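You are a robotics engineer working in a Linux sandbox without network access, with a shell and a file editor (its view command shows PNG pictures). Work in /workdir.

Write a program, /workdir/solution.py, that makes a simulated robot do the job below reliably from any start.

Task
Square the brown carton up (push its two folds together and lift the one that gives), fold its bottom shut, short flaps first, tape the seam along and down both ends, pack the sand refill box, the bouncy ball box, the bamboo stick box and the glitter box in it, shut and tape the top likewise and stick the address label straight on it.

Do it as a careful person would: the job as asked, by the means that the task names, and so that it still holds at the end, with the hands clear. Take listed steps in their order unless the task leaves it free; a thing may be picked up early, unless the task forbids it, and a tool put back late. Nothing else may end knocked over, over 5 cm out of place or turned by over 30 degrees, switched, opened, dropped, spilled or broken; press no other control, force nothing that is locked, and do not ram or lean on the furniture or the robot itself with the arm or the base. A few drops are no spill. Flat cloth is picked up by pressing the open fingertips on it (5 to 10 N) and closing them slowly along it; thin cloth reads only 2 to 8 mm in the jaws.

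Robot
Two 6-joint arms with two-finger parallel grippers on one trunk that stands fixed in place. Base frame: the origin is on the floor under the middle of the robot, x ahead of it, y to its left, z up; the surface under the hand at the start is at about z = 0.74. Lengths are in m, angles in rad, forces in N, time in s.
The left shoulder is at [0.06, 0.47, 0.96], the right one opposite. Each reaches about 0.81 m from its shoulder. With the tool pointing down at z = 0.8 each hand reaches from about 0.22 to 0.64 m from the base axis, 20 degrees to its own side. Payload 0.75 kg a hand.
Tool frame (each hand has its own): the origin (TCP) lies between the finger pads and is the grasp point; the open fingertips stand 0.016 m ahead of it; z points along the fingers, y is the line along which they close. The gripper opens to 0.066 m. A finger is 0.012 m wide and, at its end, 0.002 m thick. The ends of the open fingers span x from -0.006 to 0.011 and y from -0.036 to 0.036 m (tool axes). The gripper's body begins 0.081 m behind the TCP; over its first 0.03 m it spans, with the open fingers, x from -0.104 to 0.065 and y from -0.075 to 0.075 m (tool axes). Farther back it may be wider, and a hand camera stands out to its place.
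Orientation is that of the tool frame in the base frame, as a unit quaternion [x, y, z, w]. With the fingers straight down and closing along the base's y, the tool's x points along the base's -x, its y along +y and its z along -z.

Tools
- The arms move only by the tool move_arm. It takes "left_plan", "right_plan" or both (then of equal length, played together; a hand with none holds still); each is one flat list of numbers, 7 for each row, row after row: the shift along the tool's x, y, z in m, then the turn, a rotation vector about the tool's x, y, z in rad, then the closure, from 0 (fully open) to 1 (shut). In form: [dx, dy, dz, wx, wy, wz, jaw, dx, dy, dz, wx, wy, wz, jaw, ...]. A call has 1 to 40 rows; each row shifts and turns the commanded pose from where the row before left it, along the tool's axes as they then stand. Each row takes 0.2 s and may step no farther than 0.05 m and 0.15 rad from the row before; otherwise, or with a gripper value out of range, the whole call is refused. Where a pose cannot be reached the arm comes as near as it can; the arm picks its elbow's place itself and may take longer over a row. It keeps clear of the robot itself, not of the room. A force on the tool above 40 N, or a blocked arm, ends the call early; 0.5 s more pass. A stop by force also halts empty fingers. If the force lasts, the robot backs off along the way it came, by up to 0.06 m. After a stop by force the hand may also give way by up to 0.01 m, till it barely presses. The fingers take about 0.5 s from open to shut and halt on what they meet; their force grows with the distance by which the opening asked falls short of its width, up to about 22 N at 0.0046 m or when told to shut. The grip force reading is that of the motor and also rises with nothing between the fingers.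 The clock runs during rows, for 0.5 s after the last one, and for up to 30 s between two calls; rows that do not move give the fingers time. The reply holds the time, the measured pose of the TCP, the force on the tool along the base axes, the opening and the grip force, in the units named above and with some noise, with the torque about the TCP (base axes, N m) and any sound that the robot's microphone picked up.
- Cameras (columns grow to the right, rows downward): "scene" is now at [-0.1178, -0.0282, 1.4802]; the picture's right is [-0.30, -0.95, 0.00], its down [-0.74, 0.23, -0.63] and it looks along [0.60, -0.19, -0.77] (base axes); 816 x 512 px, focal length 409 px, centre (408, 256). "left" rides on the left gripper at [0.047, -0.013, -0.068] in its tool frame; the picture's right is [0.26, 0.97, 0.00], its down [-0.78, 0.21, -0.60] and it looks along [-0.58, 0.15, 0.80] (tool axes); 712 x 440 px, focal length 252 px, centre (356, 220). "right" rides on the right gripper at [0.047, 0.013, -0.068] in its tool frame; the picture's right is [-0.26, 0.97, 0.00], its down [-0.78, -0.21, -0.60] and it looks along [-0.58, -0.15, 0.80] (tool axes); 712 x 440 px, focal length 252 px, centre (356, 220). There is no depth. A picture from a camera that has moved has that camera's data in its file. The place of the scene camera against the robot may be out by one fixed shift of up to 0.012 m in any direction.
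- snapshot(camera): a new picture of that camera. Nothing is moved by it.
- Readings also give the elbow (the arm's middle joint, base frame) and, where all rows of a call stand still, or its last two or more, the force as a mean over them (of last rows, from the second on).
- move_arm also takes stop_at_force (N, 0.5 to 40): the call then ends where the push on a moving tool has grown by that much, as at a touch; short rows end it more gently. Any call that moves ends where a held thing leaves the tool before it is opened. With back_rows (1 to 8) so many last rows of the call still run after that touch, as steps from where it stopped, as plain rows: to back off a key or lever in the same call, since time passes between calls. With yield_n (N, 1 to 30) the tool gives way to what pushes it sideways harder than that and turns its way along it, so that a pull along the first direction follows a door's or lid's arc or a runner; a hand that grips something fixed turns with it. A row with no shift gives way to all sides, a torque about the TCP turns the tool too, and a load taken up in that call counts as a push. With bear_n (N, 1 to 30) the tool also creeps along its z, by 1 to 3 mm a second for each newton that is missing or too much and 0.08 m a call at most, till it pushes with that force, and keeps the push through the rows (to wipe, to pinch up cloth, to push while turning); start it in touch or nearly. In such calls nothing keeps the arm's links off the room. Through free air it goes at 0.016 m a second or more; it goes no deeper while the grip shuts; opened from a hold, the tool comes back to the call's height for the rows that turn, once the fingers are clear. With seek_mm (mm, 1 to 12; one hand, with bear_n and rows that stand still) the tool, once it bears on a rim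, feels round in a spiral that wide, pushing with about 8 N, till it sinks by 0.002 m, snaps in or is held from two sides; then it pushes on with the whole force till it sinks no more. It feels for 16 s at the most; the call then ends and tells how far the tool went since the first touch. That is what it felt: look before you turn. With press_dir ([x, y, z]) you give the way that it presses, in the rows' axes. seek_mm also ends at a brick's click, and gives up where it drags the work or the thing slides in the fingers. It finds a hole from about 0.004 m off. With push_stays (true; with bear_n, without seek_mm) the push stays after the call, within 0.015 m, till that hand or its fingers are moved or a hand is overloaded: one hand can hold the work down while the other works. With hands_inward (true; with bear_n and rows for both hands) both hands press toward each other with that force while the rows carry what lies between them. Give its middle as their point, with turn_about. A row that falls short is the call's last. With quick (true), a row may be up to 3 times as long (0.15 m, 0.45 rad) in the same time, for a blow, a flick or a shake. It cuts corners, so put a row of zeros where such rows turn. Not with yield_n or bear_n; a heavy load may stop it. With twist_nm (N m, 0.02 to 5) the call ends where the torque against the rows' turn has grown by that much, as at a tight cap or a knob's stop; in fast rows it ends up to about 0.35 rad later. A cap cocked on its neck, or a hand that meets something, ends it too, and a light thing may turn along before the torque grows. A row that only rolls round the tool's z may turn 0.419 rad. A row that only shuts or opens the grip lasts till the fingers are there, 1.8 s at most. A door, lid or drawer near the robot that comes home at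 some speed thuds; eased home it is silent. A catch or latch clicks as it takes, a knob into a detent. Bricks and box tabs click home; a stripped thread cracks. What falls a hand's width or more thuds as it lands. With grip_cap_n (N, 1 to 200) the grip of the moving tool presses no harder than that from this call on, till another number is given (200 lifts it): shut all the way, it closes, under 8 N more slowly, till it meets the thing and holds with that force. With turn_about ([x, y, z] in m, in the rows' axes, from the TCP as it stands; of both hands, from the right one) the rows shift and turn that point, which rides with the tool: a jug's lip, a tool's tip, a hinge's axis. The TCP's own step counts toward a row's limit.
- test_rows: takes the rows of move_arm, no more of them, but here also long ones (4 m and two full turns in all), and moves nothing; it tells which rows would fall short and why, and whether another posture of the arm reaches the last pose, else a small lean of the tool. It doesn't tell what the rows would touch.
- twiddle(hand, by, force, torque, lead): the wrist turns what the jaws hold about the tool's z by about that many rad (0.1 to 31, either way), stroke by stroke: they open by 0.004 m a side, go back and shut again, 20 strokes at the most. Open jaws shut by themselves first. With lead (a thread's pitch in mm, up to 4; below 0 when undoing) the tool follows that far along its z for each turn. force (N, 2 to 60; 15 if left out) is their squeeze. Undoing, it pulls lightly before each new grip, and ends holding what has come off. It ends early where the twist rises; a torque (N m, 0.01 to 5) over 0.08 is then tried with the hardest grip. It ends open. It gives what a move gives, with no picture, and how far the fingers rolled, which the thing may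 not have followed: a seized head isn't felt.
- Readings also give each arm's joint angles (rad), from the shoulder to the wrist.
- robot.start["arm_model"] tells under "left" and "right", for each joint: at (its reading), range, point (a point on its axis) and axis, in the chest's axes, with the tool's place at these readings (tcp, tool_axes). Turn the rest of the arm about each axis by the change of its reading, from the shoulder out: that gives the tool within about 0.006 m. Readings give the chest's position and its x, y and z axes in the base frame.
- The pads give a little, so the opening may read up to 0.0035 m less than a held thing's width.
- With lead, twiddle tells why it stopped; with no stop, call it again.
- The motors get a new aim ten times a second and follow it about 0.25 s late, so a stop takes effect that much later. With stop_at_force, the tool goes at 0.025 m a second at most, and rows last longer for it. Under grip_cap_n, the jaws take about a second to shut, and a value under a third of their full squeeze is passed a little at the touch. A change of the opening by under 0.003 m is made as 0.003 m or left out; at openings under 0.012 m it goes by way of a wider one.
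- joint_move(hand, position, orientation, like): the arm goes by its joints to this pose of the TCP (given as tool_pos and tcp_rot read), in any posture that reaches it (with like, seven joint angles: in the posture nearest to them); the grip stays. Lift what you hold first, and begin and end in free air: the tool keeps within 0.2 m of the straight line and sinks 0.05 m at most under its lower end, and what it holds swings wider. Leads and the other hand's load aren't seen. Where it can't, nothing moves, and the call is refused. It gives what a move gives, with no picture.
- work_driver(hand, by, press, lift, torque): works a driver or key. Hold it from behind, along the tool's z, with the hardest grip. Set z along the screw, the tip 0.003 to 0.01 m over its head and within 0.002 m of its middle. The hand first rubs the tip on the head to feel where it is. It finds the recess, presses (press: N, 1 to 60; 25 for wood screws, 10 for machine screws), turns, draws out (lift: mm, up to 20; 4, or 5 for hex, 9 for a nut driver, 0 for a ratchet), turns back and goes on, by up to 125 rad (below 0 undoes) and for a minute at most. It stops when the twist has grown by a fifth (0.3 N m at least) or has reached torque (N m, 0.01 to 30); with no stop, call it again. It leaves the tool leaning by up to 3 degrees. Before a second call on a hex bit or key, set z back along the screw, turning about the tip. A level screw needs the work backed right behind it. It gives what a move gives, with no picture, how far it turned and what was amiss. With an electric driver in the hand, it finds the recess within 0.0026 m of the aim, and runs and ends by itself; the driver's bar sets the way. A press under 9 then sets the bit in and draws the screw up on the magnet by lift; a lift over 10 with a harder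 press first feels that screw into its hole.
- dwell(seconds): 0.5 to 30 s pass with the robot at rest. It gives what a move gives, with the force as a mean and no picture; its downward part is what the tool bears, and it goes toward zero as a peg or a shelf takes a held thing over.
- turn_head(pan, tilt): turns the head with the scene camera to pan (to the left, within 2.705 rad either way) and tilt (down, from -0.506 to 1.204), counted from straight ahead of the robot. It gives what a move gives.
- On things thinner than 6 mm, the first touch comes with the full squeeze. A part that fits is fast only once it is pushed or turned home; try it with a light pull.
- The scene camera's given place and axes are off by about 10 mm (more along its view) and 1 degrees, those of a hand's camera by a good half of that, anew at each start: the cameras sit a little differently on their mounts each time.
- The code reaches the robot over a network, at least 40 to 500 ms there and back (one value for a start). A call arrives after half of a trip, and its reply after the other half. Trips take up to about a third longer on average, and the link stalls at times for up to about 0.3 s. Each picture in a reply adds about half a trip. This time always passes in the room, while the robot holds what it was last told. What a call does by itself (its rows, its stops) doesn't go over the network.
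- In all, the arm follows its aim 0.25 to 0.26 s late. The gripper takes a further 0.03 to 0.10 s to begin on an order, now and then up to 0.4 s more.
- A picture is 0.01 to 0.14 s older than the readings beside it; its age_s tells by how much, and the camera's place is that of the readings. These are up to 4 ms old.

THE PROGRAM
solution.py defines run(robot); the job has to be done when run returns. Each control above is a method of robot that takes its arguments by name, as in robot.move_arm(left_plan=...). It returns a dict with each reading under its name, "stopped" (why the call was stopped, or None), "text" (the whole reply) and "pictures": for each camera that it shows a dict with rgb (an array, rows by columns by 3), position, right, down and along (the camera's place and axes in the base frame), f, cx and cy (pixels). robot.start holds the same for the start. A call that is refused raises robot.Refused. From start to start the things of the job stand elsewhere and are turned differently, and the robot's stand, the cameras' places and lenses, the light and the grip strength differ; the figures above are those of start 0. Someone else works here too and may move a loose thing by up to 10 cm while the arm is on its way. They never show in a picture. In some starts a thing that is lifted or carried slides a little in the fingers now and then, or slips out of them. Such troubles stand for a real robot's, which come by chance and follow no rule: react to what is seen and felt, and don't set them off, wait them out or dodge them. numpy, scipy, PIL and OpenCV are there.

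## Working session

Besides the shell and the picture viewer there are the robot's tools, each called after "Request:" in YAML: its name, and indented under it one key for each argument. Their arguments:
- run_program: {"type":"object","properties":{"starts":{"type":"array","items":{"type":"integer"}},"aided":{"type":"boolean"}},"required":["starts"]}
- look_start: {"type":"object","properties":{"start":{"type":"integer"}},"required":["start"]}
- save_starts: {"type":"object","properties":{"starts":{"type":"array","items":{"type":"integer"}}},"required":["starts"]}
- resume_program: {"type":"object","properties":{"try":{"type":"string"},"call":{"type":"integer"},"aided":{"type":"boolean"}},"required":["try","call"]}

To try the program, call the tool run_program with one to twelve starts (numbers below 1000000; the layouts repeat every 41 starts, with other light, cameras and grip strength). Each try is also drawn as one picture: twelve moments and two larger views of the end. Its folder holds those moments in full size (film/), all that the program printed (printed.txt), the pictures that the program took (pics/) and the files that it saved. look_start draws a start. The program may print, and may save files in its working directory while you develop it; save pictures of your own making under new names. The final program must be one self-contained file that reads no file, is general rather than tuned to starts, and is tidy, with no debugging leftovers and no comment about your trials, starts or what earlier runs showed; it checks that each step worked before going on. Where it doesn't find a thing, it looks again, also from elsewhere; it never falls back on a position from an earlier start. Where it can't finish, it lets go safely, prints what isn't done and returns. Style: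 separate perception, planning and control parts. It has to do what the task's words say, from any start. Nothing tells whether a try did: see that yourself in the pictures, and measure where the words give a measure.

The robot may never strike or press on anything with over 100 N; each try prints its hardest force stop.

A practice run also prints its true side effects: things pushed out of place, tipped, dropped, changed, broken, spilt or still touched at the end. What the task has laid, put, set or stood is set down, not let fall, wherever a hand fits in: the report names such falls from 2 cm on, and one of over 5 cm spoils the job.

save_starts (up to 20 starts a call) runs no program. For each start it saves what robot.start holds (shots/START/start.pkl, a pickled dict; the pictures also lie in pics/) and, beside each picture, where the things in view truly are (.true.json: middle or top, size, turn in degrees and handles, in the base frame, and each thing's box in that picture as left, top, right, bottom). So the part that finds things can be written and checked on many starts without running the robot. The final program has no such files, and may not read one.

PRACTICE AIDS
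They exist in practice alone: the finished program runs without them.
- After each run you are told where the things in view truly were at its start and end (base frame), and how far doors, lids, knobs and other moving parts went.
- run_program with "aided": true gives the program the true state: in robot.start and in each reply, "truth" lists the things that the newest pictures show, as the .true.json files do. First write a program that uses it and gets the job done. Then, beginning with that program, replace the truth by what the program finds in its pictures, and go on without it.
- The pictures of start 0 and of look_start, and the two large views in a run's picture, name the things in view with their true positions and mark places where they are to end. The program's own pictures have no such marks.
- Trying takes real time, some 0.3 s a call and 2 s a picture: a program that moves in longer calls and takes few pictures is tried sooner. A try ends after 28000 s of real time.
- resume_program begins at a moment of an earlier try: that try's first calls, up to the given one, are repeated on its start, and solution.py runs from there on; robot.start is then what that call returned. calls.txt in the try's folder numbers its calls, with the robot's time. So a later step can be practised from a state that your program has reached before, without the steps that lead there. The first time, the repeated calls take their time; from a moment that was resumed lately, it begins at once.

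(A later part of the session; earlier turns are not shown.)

```bash
cd /workdir && ls && wc -l src/*.py && cat src/kin.py
```

```text
an1.py
an2.py
an3.py
an4.py
an5.py
arms.pkl
bx.sh
cam.py
last.py
mock.py
mont.py
pics
runs
shots
solution.py
src
start0
v
  193 src/ctl.py
  139 src/kin.py
   57 src/x0.py
   21 src/x1.py
   19 src/x1b.py
   29 src/x2.py
   54 src/xlib.py
  512 total
import numpy as np
from scipy.spatial.transform import Rotation

# ---------------------------------------------------------------- geometry

EX, EY, EZ = np.eye(3)
rad, deg = np.radians, np.degrees


def vec(*v):
    return np.array(v, float)


def unit(v):
    v = np.asarray(v, float)
    return v / np.linalg.norm(v)


def turn(w):
    """Rotation matrix of a rotation vector."""
    return Rotation.from_rotvec(w).as_matrix()


def turn_of(R):
    """Rotation vector of a rotation matrix."""
    return Rotation.from_matrix(R).as_rotvec()


def rot_x(a):
    c, s = np.cos(a), np.sin(a)
    return np.array([[1, 0, 0], [0, c, -s], [0, s, c]])


def rot_y(a):
    c, s = np.cos(a), np.sin(a)
    return np.array([[c, 0, s], [0, 1, 0], [-s, 0, c]])


def rot_z(a):
    c, s = np.cos(a), np.sin(a)
    return np.array([[c, -s, 0], [s, c, 0], [0, 0, 1]])


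def wrap(a, period=2 * np.pi):
    return (a + period / 2) % period - period / 2


def pose(p=(0, 0, 0), R=None):
    T = np.eye(4)
    T[:3, 3] = p
    if R is not None:
        T[:3, :3] = R
    return T


def inv(T):
    return pose(-T[:3, :3].T @ T[:3, 3], T[:3, :3].T)


def apply(T, points):
    return np.asarray(points, float) @ T[:3, :3].T + T[:3, 3]


def shifted(T, d):
    return pose(T[:3, 3] + d, T[:3, :3])


def axes(z, y):
    """Tool axes with the fingers along z, closing as nearly as possible along y."""
    z = unit(z)
    y = unit(np.asarray(y, float) - z * np.dot(y, z))
    return np.column_stack([np.cross(y, z), y, z])


def blend(A, B, s):
    R = A[:3, :3] @ turn(s * turn_of(A[:3, :3].T @ B[:3, :3]))
    return pose(A[:3, 3] + s * (B[:3, 3] - A[:3, 3]), R)


def gap(A, B):
    """Distance and angle between two poses."""
    c = (np.trace(A[:3, :3].T @ B[:3, :3]) - 1) / 2
    return np.linalg.norm(B[:3, 3] - A[:3, 3]), np.arccos(np.clip(c, -1, 1))


# -------------------------------------------------------------- kinematics

SHOULDER = {"left": vec(0.06, 0.47, 0.96), "right": vec(0.06, -0.47, 0.96)}
JOINT_SIGN = {"left": vec(-1, 1, 1, -1, 1, -1), "right": np.ones(6)}
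JOINT_LOW = vec(-3.05, -1.81, 0.04, -3.05, -1.83, -3.05)
JOINT_HIGH = vec(3.05, 1.22, 3.10, 3.05, 2.19, 3.05)
UPPER_ARM, FOREARM, HAND = vec(0.05955, 0, 0.3), 0.3, 0.1997
FLANGE = np.array([[0.0, 0, 1], [0, 1, 0], [-1, 0, 0]])


def joints_of(reading, hand):
    return np.delete(np.array(reading[hand + "_joint angles"], float), 2) * JOINT_SIGN[hand]


def chain(hand, q):
    """Tool pose, elbow, wrist and the six joint axes for joint angles q."""
    R1 = rot_z(q[0])
    R2 = R1 @ rot_y(q[1])
    elbow = SHOULDER[hand] + R2 @ UPPER_ARM
    R3 = R2 @ rot_y(q[2] - np.pi / 2)
    wrist = elbow + FOREARM * R3[:, 0]
    R4 = R3 @ rot_x(q[3])
    R5 = R4 @ rot_y(q[4])
    T = pose(wrist + HAND * R5[:, 0], R5 @ rot_x(q[5]) @ FLANGE)
    return T, elbow, wrist, np.array([EZ, R1[:, 1], R1[:, 1], R3[:, 0], R4[:, 1], R5[:, 0]])


def forward(hand, q):
    return chain(hand, q)[0]


def postures(hand, T, margin=0.03):
    """All elbow-up joint solutions for a tool pose that keep within the joints' ranges."""
    w = T[:3, 3] - HAND * T[:3, 2] - SHOULDER[hand]
    upper, r, d = np.linalg.norm(UPPER_ARM), np.hypot(w[0], w[1]), np.linalg.norm(w)
    if not 0.1 < d < upper + FOREARM - 0.002:
        return []
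    lean = np.arctan2(UPPER_ARM[0], UPPER_ARM[2])
    at_shoulder = np.arccos((upper ** 2 + d ** 2 - FOREARM ** 2) / (2 * upper * d))
    at_elbow = np.arccos((upper ** 2 + FOREARM ** 2 - d ** 2) / (2 * upper * FOREARM))
    arm = [np.arctan2(w[1], w[0]), np.arctan2(r, w[2]) - at_shoulder - lean, np.pi - at_elbow + lean]
    M = (rot_z(arm[0]) @ rot_y(arm[1] + arm[2] - np.pi / 2)).T @ T[:3, :3] @ FLANGE.T
    found = []
    for s in (1, -1):
        q = vec(*arm, np.arctan2(s * M[1, 0], -s * M[2, 0]), s * np.arccos(np.clip(M[0, 0], -1, 1)),
                np.arctan2(s * M[0, 1], s * M[0, 2]))
        if np.all(q > JOINT_LOW + margin) and np.all(q < JOINT_HIGH - margin):
            found.append(q)
    return found


def inverse(hand, T, near, margin=0.03):
    """The joint solution nearest to `near`, or None."""
    return min(postures(hand, T, margin), key=lambda q: np.abs(q - near).sum(), default=None)
```

```bash
cd /workdir && cat src/ctl.py src/xlib.py src/x1b.py bx.sh mock.py last.py cam.py
```

```text
# ----------------------------------------------------------------- control

HANDS = ("left", "right")
ROW_SHIFT, ROW_TURN, ROWS_PER_CALL = 0.048, 0.145, 40
JAW_SPAN = 0.066
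TIP = 0.016


class Trouble(Exception):
    """A step cannot be done as planned."""


def read_pose(reading, hand):
    return pose(reading[hand + "_tool_pos"], Rotation.from_quat(reading[hand + "_tcp_rot"]).as_matrix())


def steps(A, B, shift=0.03, angle=0.12):
    """Poses on the straight way from A to B, A left out."""
    d, a = gap(A, B)
    n = int(max(1, np.ceil(d / shift), np.ceil(a / angle)))
    return [blend(A, B, (i + 1) / n) for i in range(n)]


class Arm:
    """One arm: its calibration, and the lead that its commands need to make up for joint friction."""

    def __init__(self, hand, reading):
        self.hand = hand
        self.offset = np.zeros(6)
        self.command = read_pose(reading, hand)
        self.aim = joints_of(reading, hand)
        self.side = np.zeros(6)
        self.bias = np.zeros(6)
        self.jaw = 0.0 if reading[hand + "_opening"] > 0.06 else 1.0

    def lag(self, q, side):
        """Reading minus command of each joint when it has last moved to the given side."""
        T, elbow, wrist, _ = chain(self.hand, q)
        out = rot_z(q[0])[:, 0]
        moment = 9.81 * out @ (0.775 * elbow + 1.125 * wrist + 0.07 * T[:3, 2] - 1.9 * SHOULDER[self.hand])
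        rising = vec(-3.5, -18 + 1.2 * moment, -10, -1, 0, -4)
        falling = vec(2.5, 4.3 * moment - 1, 4.5, 7, 9, 3.5)
        return 0.0005 * ((1 + side) * rising + (1 - side) * falling) + self.bias

    def lead(self, q):
        """The pose to command so that the joints truly come to q."""
        self.side = np.clip(self.side + (q - self.aim) / 0.002, -1, 1)
        self.aim = q
        return forward(self.hand, q - self.offset - self.lag(q, self.side))


class Rig:
    """Both arms, moved by true poses in the base frame."""

    def __init__(self, robot):
        self.robot = robot
        self.reading = robot.start if "left_tool_pos" in robot.start else robot.dwell(seconds=0.5)
        self.arms = {h: Arm(h, self.reading) for h in HANDS}

    def joints(self, hand):
        return joints_of(self.reading, hand) + self.arms[hand].offset

    def pose(self, hand):
        """Where the tool truly is."""
        q = joints_of(self.reading, hand)
        return read_pose(self.reading, hand) @ inv(forward(hand, q)) @ forward(hand, self.joints(hand))

    def aim(self, hand):
        """Where the tool was last sent."""
        return forward(hand, self.arms[hand].aim)

    def force(self, hand):
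        return np.array(self.reading[hand + "_force"])

    def opening(self, hand):
        return self.reading[hand + "_opening"]

    def set_offset(self, hand, offset):
        arm = self.arms[hand]
        arm.aim, arm.offset = arm.aim + offset - arm.offset, np.array(offset)

    def solve(self, hand, poses, start=None):
        """Joint angles along a run of poses."""
        q, out = self.arms[hand].aim if start is None else start, []
        for T in poses:
            q = inverse(hand, T, q, margin=0.0)
            if q is None:
                raise Trouble(f"the {hand} hand cannot reach {np.round(T[:3, 3], 2)}")
            out.append(q)
        return out

    def line(self, hand, *poses, shift=0.03, angle=0.12):
        """Joint angles along straight lines through the poses."""
        ends = [self.aim(hand), *poses]
        return self.solve(hand, [T for A, B in zip(ends, ends[1:]) for T in steps(A, B, shift, angle)])

    def sweep(self, hand, *targets, start=None):
        """Joint angles along straight lines in joint space through the targets (poses or joint angles)."""
        q, out = self.arms[hand].aim if start is None else start, []
        for target in targets:
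            goal = target if np.ndim(target) == 1 else self.solve(hand, [target], q)[0]
            fine = [forward(hand, q + (goal - q) * s) for s in np.linspace(0, 1, 13)]
            widest = np.max([gap(A, B) for A, B in zip(fine, fine[1:])], axis=0) * 12
            n = int(np.ceil(max(widest[0] / 0.042, widest[1] / 0.135, np.abs(goal - q).max() / 0.2, 1)))
            out += [q + (goal - q) * (i + 1) / n for i in range(n)]
            q = goal
        return out

    def play(self, left=None, right=None, **options):
        """Run joint paths, both together. Returns why the run was stopped, or None."""
        paths = {h: list(p) for h, p in zip(HANDS, (left, right)) if p is not None}
        n = max(map(len, paths.values()))
        last, rows = {h: self.arms[h].command for h in paths}, []
        for i in range(n):
            goal = {h: self.arms[h].lead(p[min(i, len(p) - 1)]) for h, p in paths.items()}
            parts = max(len(steps(last[h], goal[h], ROW_SHIFT, ROW_TURN)) for h in paths)
            rows += [{h: blend(last[h], goal[h], (k + 1) / parts) for h in paths} for k in range(parts)]
            last = goal
        for i in range(0, len(rows), ROWS_PER_CALL):
            stopped = self._call(rows[i:i + ROWS_PER_CALL], options)
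            if stopped:
                return stopped
        return None

    def _call(self, rows, options):
        plans, began = {}, {h: self.arms[h].command for h in rows[0]}
        for hand in began:
            arm, plan = self.arms[hand], []
            for row in rows:
                step = inv(arm.command) @ row[hand]
                plan += [*step[:3, 3], *turn_of(step[:3, :3]), arm.jaw]
                arm.command = row[hand]
            plans[hand + "_plan"] = [float(v) for v in plan]
        self.reading = self.robot.move_arm(**plans, **options)
        stopped = self.reading["stopped"]
        if stopped:
            for hand in began:
                self._resume(hand, [began[hand]] + [row[hand] for row in rows], "row's line" in stopped)
        return stopped

    def _resume(self, hand, way, on_the_way):
        """Take up the command where a stop has left it."""
        arm, at = self.arms[hand], read_pose(self.reading, hand)
        arm.command = at
        if on_the_way:
            fine = [blend(A, B, s) for A, B in zip(way, way[1:]) for s in np.linspace(0, 1, 11)]
            arm.command = min(fine, key=lambda T: np.dot(gap(T, at), (1, 0.05)))
        arm.aim, arm.side = self.joints(hand), np.zeros(6)

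    def go(self, left=None, right=None, shift=0.03, angle=0.12, **options):
        """Move in straight lines; both hands arrive together."""
        goals = {h: T for h, T in zip(HANDS, (left, right)) if T is not None}
        n = max(len(steps(self.aim(h), T, shift, angle)) for h, T in goals.items())
        paths = {h: self.solve(h, [blend(self.aim(h), T, (i + 1) / n) for i in range(n)]) for h, T in goals.items()}
        return self.play(**paths, **options)

    def swing(self, left=None, right=None):
        return self.play(**{h: self.sweep(h, T) for h, T in zip(HANDS, (left, right)) if T is not None})

    def settle(self, *hands, within=0.0015, tries=2):
        """In free air, bring the hands onto their aims and learn what the joints lag."""
        for _ in range(tries):
            paths = {}
            for hand in hands:
                arm, q = self.arms[hand], self.joints(hand)
                if np.dot(gap(self.pose(hand), self.aim(hand)), (1, 0.05)) > within:
                    miss = arm.aim - q
                    arm.bias = np.clip(arm.bias - 0.7 * miss * (np.abs(arm.side) > 0.9), -0.012, 0.012)
                    arm.side = np.where(np.abs(miss) > 0.0015, np.sign(miss), arm.side)
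                    paths[hand] = [arm.aim]
            if not paths:
                return
            self.play(**paths)

    def grip(self, left=None, right=None, **options):
        """Set the fingers' opening in m and wait for them."""
        paths = {}
        for hand, width in zip(HANDS, (left, right)):
            if width is not None:
                self.set_jaw(hand, width)
                paths[hand] = [self.arms[hand].aim] * 2
        return self.play(**paths, **options)

    def set_jaw(self, hand, width):
        """Set the fingers' opening in m for the next move."""
        self.arms[hand].jaw = float(np.clip(1 - width / JAW_SPAN, 0, 1))


def tip_at(p, R):
    """Tool pose that has the fingertips at p."""
    return pose(np.asarray(p, float) - TIP * R[:, 2], R)
import time, json, pickle, signal, os, threading
np.set_printoptions(precision=3, suppress=True, linewidth=200)
WATCH=500
def watchdog(seconds):
    def bark(*a): raise SystemError('watchdog')
    signal.signal(signal.SIGALRM,bark); signal.alarm(int(seconds))
    t=threading.Timer(seconds+30,lambda:os._exit(3)); t.daemon=True; t.start()
OFF12={'left':vec(16,-1,-12,-50,15,25)/1000,'right':vec(-14,0,-7,31,20,4)/1000}
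def down(yaw): return rot_z(yaw)@axes(-EZ,EY)
SH={'brown carton':'C','left':'L','right':'R','front':'F','back':'B',' bottom flap':'b',' top flap':'t',' wall':'w',' ':''}
def short(n):
    for k,v in SH.items(): n=n.replace(k,v)
    return n
class X(Rig):
    def __init__(s,robot,off=OFF12):
        watchdog(WATCH); Rig.__init__(s,robot); s.v=True; s.truth=robot.start.get('truth'); s.n=0
        for h in HANDS: s.set_offset(h,off[h])
        s.seen={t['name']:t for t in s.truth or []}
    def load(s,f,k=None):
        D=pickle.load(open('/workdir/runs/'+f+'/arms.pkl','rb')); t=s.reading['t']
        k=min(D,key=lambda x:abs(x-t)); print('resume at',t,k); s.arms=pickle.loads(D[k])
    saved={}
    def _call(s,rows,options):
        r=Rig._call(s,rows,options); s.saved[s.reading['t']]=pickle.dumps({h:dict(a.__dict__) for h,a in s.arms.items()})
        pickle.dump(s.saved,open('arms.pkl','wb'))
        if s.v or r:
            out='t%.1f'%s.reading['t']
            for h in rows[0]:
                T=s.pose(h); out+=' %s %s e%s F%s op%.0f'%(h[0],np.round(T[:3,3]*1000).astype(int),np.round((T[:3,3]-s.aim(h)[:3,3])*1000).astype(int),np.round(s.force(h)).astype(int),s.opening(h)*1000)
            print(' '.join(out.split()),(r or '')[:110],*[f'{k}:{v}' for k,v in s.reading.items() if not k.startswith(('left','right','chest','head','t','pic','stopped'))])
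        return r
    def load(s,f):
        if not hasattr(type(s.robot),'__module__') or type(s.robot).__name__=='Mock': s.reading['t']=getattr(s.robot,'t0',28.4)
        D=pickle.load(open('/workdir/runs/'+f+'/arms.pkl','rb')); t=s.reading['t']
        k=min(D,key=lambda x:abs(x-t+0.2)); print('resume at',t,k); s.saved.update({x:v for x,v in D.items() if x<=k})
        for h,d in pickle.loads(D[k]).items(): s.arms[h].__dict__.update(d)
    def snap(s,c='scene'):
        o=s.robot.snapshot(camera=c); s.truth=o.get('truth')
        s.seen.update({t['name']:t for t in s.truth or []}); return o['pictures'][c]
    def thing(s,n): return s.seen.get(n)
    def state(s,c='scene',also=()):
        s.snap(c); out='  > '
        for t in sorted(s.truth or [],key=lambda t:t['name']):
            n=t['name']
            if 'now' in t: out+='%s%.0f '%(short(n)[1:],t['now'])
            elif n=='brown carton' or any(k in n for k in also): out+='%s%s y%s t%s '%(short(n),t.get('centre'),t.get('yaw'),t.get('tilt'))
        print(out)
def movebox(a,name,to,yaw2,h='left'):
    t=a.thing(name); c=np.array(t['centre']); yaw=wrap(rad(t['yaw']+90),np.pi)
    u=unit((c-SHOULDER[h])*[1,1,0]); R=turn(np.cross(u,EZ)*rad(18))@down(yaw); a.set_jaw(h,1)
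    a.swing(**{h:pose(c+[0,0,0.12],R)}); a.go(**{h:pose(c+[0,0,0.045],R)}); a.settle(h)
    a.go(**{h:pose(c+[0,0,0.005],R)}); a.grip(**{h:0}); z=c[2]+0.005; R2=rot_z(yaw2-yaw)@R
    a.play(**{h:a.line(h,pose(c+[0,0,0.08],R),pose([*to,z+0.08],R2),pose([*to,z+0.002],R2))})
    a.grip(**{h:1}); a.go(**{h:pose([*to,z+0.12],R2)})
def run(robot):
    a=X(robot); a.load('010_start12'); x=0.448; yl=0.012
    RL=axes([0,-np.sin(rad(40)),-np.cos(rad(40))],[0,1,0]); 
    a.set_jaw('left',0.0);a.set_jaw('right',0.04)
    def RR(t): return axes([0,np.sin(rad(t)),-np.cos(rad(t))],[-1,0,0])
    a.swing(left=tip_at([x,yl+0.012,0.86],RL),right=tip_at([x,-0.345,0.86],RR(0)))
    a.go(left=tip_at([x,yl+0.012,0.76],RL),right=tip_at([x,-0.345,0.76],RR(0))); a.settle('left','right')
    a.go(left=tip_at([x,yl+0.012,0.738],RL),shift=0.005)
    yf=-0.33+0.01
    for t,z in ((0,0.745),(20,0.748),(10,0.745)):
        print('variant',t,z)
        a.go(right=tip_at([x,yf-0.025,0.76],RR(t)));a.go(right=tip_at([x,yf-0.02,z],RR(t)),shift=0.005); a.settle('right')
        for dy,dz in ((0.0,0),(0.015,0.002),(0.028,0.008),(0.034,0.018)):
            a.go(right=tip_at([x,yf+dy,z+dz],RR(t)),shift=0.005); a.state()
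        w=a.thing('brown carton back wall')['now']
        a.snap('left');a.snap('right')
        if w<176: return
        a.go(right=tip_at([x,yf+0.005,z],RR(t)),shift=0.005)
        a.go(right=tip_at([x,yf-0.02,z+0.005],RR(t)),shift=0.005)
#!/bin/bash
# build an experiment: bx.sh src/x1.py
cat src/kin.py src/ctl.py src/xlib.py "$@" > solution.py && python3 -c "import solution"
"""kinematic dry run: python3 mock.py START"""
import sys,pickle,json,numpy as np,importlib
from scipy.spatial.transform import Rotation
import solution as S
class Mock:
    class Refused(Exception): pass
    def __init__(s,n):
        s.start=pickle.load(open(f'shots/{n}/start.pkl','rb'))
        D={}
        for c in('scene','left','right'):
            for t in json.load(open(f'shots/{n}/pics/000_{c}.true.json'))['things']: D[t['name']]=t
        s.start['truth']=list(D.values()); s.o=dict(s.start); s.t=0;s.n=0
        s.T={h:S.pose(s.o[h+'_tool_pos'],Rotation.from_quat(s.o[h+'_tcp_rot']).as_matrix()) for h in('left','right')}
        s.q={h:S.joints_of(s.o,h) for h in s.T}
    def move_arm(s,**kw):
        s.n+=1
        for h in s.T:
            if h+'_plan' not in kw: continue
            rows=np.array(kw[h+'_plan']).reshape(-1,7); assert 1<=len(rows)<=40
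            for i,r in enumerate(rows):
                assert np.linalg.norm(r[:3])<=0.05 and np.linalg.norm(r[3:6])<=0.15,r
                s.T[h]=s.T[h]@S.pose(r[:3],S.turn(r[3:6]))
                q=S.inverse(h,s.T[h],s.q[h],0.0)
                if q is None: print('!! UNREACHABLE',h,'call',s.n,'row',i,s.T[h][:3,3].round(3),s.T[h][:3,2].round(2))
                else:
                    if np.abs(q-s.q[h]).max()>0.6: print('!! JUMP',h,'call',s.n,'row',i,s.q[h].round(2),q.round(2))
                    s.q[h]=q
            s.o[h+'_tool_pos']=list(s.T[h][:3,3]); s.o[h+'_tcp_rot']=list(Rotation.from_matrix(s.T[h][:3,:3]).as_quat())
            s.o[h+'_joint angles']=list(np.insert(s.q[h]*S.JOINT_SIGN[h],2,0)); s.o[h+'_opening']=round(0.066*(1-rows[-1,6]),3)
        s.t+=0.6+0.2*len(rows); s.o['t']=s.t
        return dict(s.o)
    def snapshot(s,camera): return dict(s.o,truth=s.start['truth'])
    def __getattr__(s,k): return lambda **kw: dict(s.o)
if __name__=='__main__':
    import io,contextlib
    m=Mock(int(sys.argv[1])); b=io.StringIO()
    try:
        with contextlib.redirect_stdout(b): S.run(m)
    finally:
        L=b.getvalue().splitlines()
        print('\n'.join(L if len(sys.argv)>2 else [l for l in L if l.startswith('!!') or l.startswith('#')][:20])); print('mock t',round(m.t),'calls',m.n)
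"""last.py RUN cols scale idx... : montage of a run's pictures (indices into sorted pics after the start ones; negative ok)"""
import sys,glob
from mont import mont
r=sys.argv[1]; d=sorted(glob.glob(f'runs/{r}*'))[-1]
f=[x for x in sorted(glob.glob(d+'/pics/*.png'))][3:]
sel=sys.argv[4:]
if sel and not sel[0].lstrip('-').isdigit(): f=[x for x in f if sel[0] in x]; sel=sel[1:]
if sel: f=[f[int(i)] for i in sel]
print([x.split('/')[-1][:-4] for x in f])
mont(f,int(sys.argv[2]),'v/a.png',float(sys.argv[3]))
import json, numpy as np, cv2
from PIL import Image
def load(f):
    f=f.replace('.png','')
    c=json.load(open(f+'.json')); c={k:(np.array(v,float) if isinstance(v,list) else v) for k,v in c.items()}
    c['rgb']=np.array(Image.open(f+'.png').convert('RGB')); return c
def ray(c,u,v): return c['along']+c['right']*(u-c['cx'])/c['f']+c['down']*(v-c['cy'])/c['f']
def hit(c,u,v,z):
    d=ray(c,u,v); return c['position']+d*(z-c['position'][2])/d[2]
def proj(c,P):
    d=np.asarray(P,float)-c['position']; z=d@c['along']
    return np.stack([c['cx']+c['f']*(d@c['right'])/z,c['cy']+c['f']*(d@c['down'])/z],-1)
def top(c,z,x0,x1,y0,y1,res=0.001,grid=0.05):
    X,Y=np.meshgrid(np.arange(x1,x0,-res),np.arange(y1,y0,-res),indexing='ij')
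    uv=proj(c,np.stack([X,Y,X*0+z],-1)).astype(np.float32)
    im=cv2.remap(c['rgb'],uv[...,0]-.5,uv[...,1]-.5,cv2.INTER_CUBIC)
    if grid:
        for x in np.arange(np.ceil(x0/grid)*grid,x1,grid):
            r=int((x1-x)/res); im[min(r,len(im)-1),::3]=(0,0,255); cv2.putText(im,'%.2f'%x,(0,r),0,0.35,(255,255,0))
        for y in np.arange(np.ceil(y0/grid)*grid,y1,grid):
            r=int((y1-y)/res); im[::3,min(r,im.shape[1]-1)]=(0,0,255); cv2.putText(im,'%.2f'%y,(r,10),0,0.35,(255,255,0))
    return im
```

```bash
cd /workdir && ls runs runs/011*/ runs/011*/pics runs/011*/film | head -100; cat runs/011*/printed.txt | head -60; cat mont.py
```

```text
runs:
003_start1
004_start12
005_start12
006_start12
007_start12
008_start12
008_start21
008_start24
009_start12
009_start21
009_start24
010_start12
011_start12

runs/011_start12/:
arms.pkl
calls.txt
film
film.png
pics
printed.txt
solution.py

runs/011_start12/film:
00_0s.png
01_13s.png
02_25s.png
03_37s.png
04_43s.png
05_45s.png
06_50s.png
07_56s.png
08_59s.png
09_67s.png
10_70s.png
11_76s.png

runs/011_start12/pics:
035_scene.json
035_scene.png
037_scene.json
037_scene.png
039_scene.json
039_scene.png
041_scene.json
041_scene.png
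042_left.json
042_left.png
043_right.json
043_right.png
052_scene.json
052_scene.png
054_scene.json
054_scene.png
056_scene.json
056_scene.png
058_scene.json
058_scene.png
059_left.json
059_left.png
060_right.json
060_right.png
067_scene.json
067_scene.png
069_scene.json
069_scene.png
071_scene.json
071_scene.png
073_scene.json
073_scene.png
074_left.json
074_left.png
075_right.json
075_right.png
resume at 28.4 28.4
t31.6 l [443 35 872] e[-5 0 0] F[-8 8 3] op0 r [ 449 -342 875] e[ 1 3 -1] F[2 2 5] op40 
t33.1 l [444 33 770] e[-4 -1 -2] F[-8 7 6] op0 r [ 448 -344 780] e[0 1 4] F[4 0 4] op40 
t33.9 l [448 37 769] e[ 0 3 -4] F[-10 7 5] op0 r [ 448 -343 775] e[ 0 2 -1] F[4 1 4] op40 
t34.7 l [449 36 768] e[ 1 2 -4] F[-10 7 5] op0 r [ 447 -345 776] e[-1 0 0] F[-12 -3 1] op40 
t36.3 l [453 34 756] e[5 0 6] F[-12 11 14] op0 
variant 0 0.745
t37.1 r [ 448 -345 776] e[0 0 0] F[-8 -2 2] op40 
t38.5 r [ 449 -339 760] e[ 1 1 -1] F[-7 -3 5] op40 
t39.3 r [ 448 -341 761] e[ 0 -1 0] F[-1 0 -8] op40 
t40.9 r [ 447 -322 759] e[-1 -2 -2] F[-10 -5 2] op40 
  > C[0.448, -0.077, 0.743] y-90.0 t1 Bb0 Bt0 Bw178 Fb-0 Ft-0 Lb0 Lt0 Lw2 
t42.4 r [ 449 -319 759] e[ 1 -14 -4] F[-12 -16 4] op40 
  > C[0.448, -0.073, 0.744] y-90.0 t1 Bb0 Bt0 Bw178 Fb-0 Ft0 Lb0 Lt0 Lw2 
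t43.8 r [ 451 -314 763] e[ 3 -22 -6] F[ -8 -19 -1] op40 
  > C[0.453, -0.069, 0.745] y-91.0 t0 Bb0 Bt0 Bw178 Fb-0 Ft0 Lb0 Lt0 Lw2 
t45.1 r [ 451 -313 773] e[ 3 -27 -6] F[ -2 -20 -7] op40 
  > C[0.453, -0.069, 0.748] y-91.0 t1 Bb0 Bt0 Bw178 Fb-0 Ft0 Lb0 Lt0 Lw2 
t47.5 r [ 447 -316 761] e[-1 -1 0] F[4 1 4] op40 
t49.3 r [ 448 -340 767] e[0 0 1] F[11 5 -5] op40 
variant 20 0.748
t50.5 r [ 446 -350 775] e[-2 0 0] F[10 2 -7] op40 
t51.7 r [ 445 -346 762] e[-3 0 -1] F[-9 -2 5] op40 
t52.5 r [ 448 -345 762] e[ 0 0 -1] F[-6 -2 4] op40 
t53.3 r [ 447 -346 763] e[-1 0 0] F[-4 0 -8] op40 
t54.7 r [ 446 -325 763] e[-2 0 0] F[-9 -3 4] op40 
  > C[0.452, -0.07, 0.743] y-91.0 t1 Bw178 Ft0 Lb0 Lt0 Lw2 Rb0 Rt0 Rw2 
t56.3 r [ 448 -318 763] e[ 0 -7 -2] F[-9 -8 3] op40 
  > C[0.453, -0.07, 0.743] y-91.0 t1 Bw178 Ft0 Lb0 Lt0 Lw2 Rb0 Rt0 Rw2 
t57.6 r [ 450 -316 766] e[ 2 -19 -5] F[ -4 -18 -7] op40 
  > C[0.454, -0.069, 0.744] y-91.0 t0 Bb0 Bw178 Ft0 Lb0 Lt0 Lw2 Rb0 Rt0 Rw2 
t59.0 r [ 453 -314 775] e[ 5 -22 -6] F[ -4 -20 -7] op40 
  > C[0.457, -0.066, 0.747] y-91.0 t1 Bb0 Bw178 Ft0 Lb0 Lt0 Lw2 Rb0 Rt0 Rw2 
t61.4 r [ 448 -319 763] e[0 1 0] F[4 1 4] op40 
t63.2 r [ 447 -345 767] e[-1 1 -1] F[10 3 -7] op40 
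variant 10 0.745
t64.2 r [ 447 -349 775] e[-1 -1 0] F[-3 0 -7] op40 
t65.6 r [ 448 -343 761] e[0 0 0] F[-10 -3 4] op40 
t67.2 r [ 449 -323 761] e[ 1 -1 0] F[-11 -4 1] op40 
  > C[0.458, -0.067, 0.743] y-90.0 t1 Bw178 Ft0 Lb0 Lt0 Lw2 Rb-0 Rt0 Rw2 
t68.7 r [ 447 -313 762] e[-1 -5 -1] F[-11 -8 3] op40 
  > C[0.458, -0.067, 0.743] y-90.0 t1 Bb0 Bw178 Ft0 Lb0 Lt0 Lw2 Rb-0 Rt0 Rw2 
t70.1 r [ 449 -312 765] e[ 1 -17 -3] F[ -1 -14 -8] op40 
  > C[0.459, -0.067, 0.744] y-90.0 t0 Bb0 Bw178 Ft0 Lb0 Lt0 Lw2 Rb-0 Rt0 Rw2 
t71.4 r [ 451 -311 774] e[ 3 -23 -5] F[ -4 -18 -7] op40 
  > C[0.459, -0.066, 0.747] y-90.0 t1 Bb0 Bw178 Ft0 Lb0 Lt0 Lw2 Rb-0 Rt0 Rw2 
t73.8 r [ 448 -317 760] e[ 0 1 -1] F[4 1 4] op40 
t75.6 r [ 447 -342 767] e[-1 1 1] F[10 3 -6] op40 
import sys
from PIL import Image
def mont(files, cols, out, scale=1.0, crop=None):
    ims=[Image.open(f).convert('RGB') for f in files]
    if crop: ims=[i.crop(crop) for i in ims]
    w=int(max(i.width for i in ims)*scale);h=int(max(i.height for i in ims)*scale)
    rows=(len(ims)+cols-1)//cols
    M=Image.new('RGB',(w*cols,h*rows))
    for k,i in enumerate(ims):
        M.paste(i.resize((int(i.width*scale),int(i.height*scale)),Image.LANCZOS),((k%cols)*w,(k//cols)*h))
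    M.save(out)
if __name__=='__main__':
    mont(sys.argv[4:],int(sys.argv[2]),sys.argv[1],float(sys.argv[3]))
```

View /workdir/start0/pics/000_scene.png

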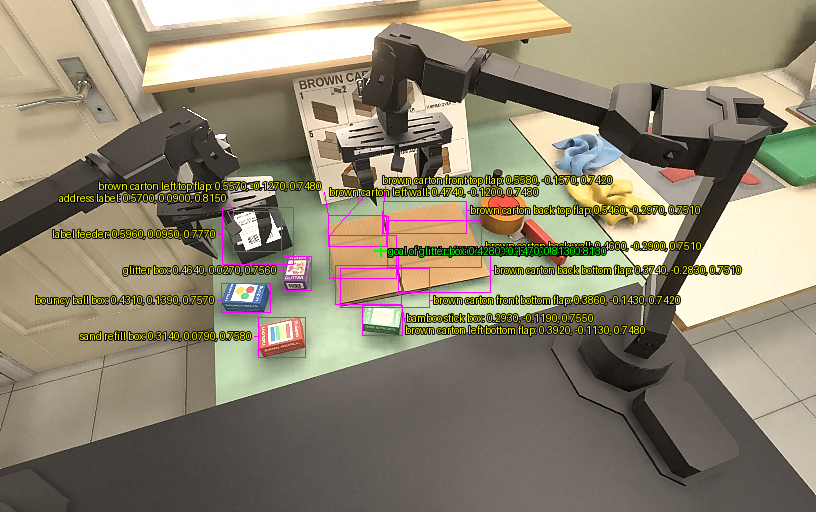

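```bash
cd /workdir && python3 mont.py v/a.png 2 1.0 runs/011_start12/pics/042_left.png runs/011_start12/pics/043_right.png runs/011_start12/pics/041_scene.png runs/011_start12/film/05_45s.png
```

```text
(no output)
```

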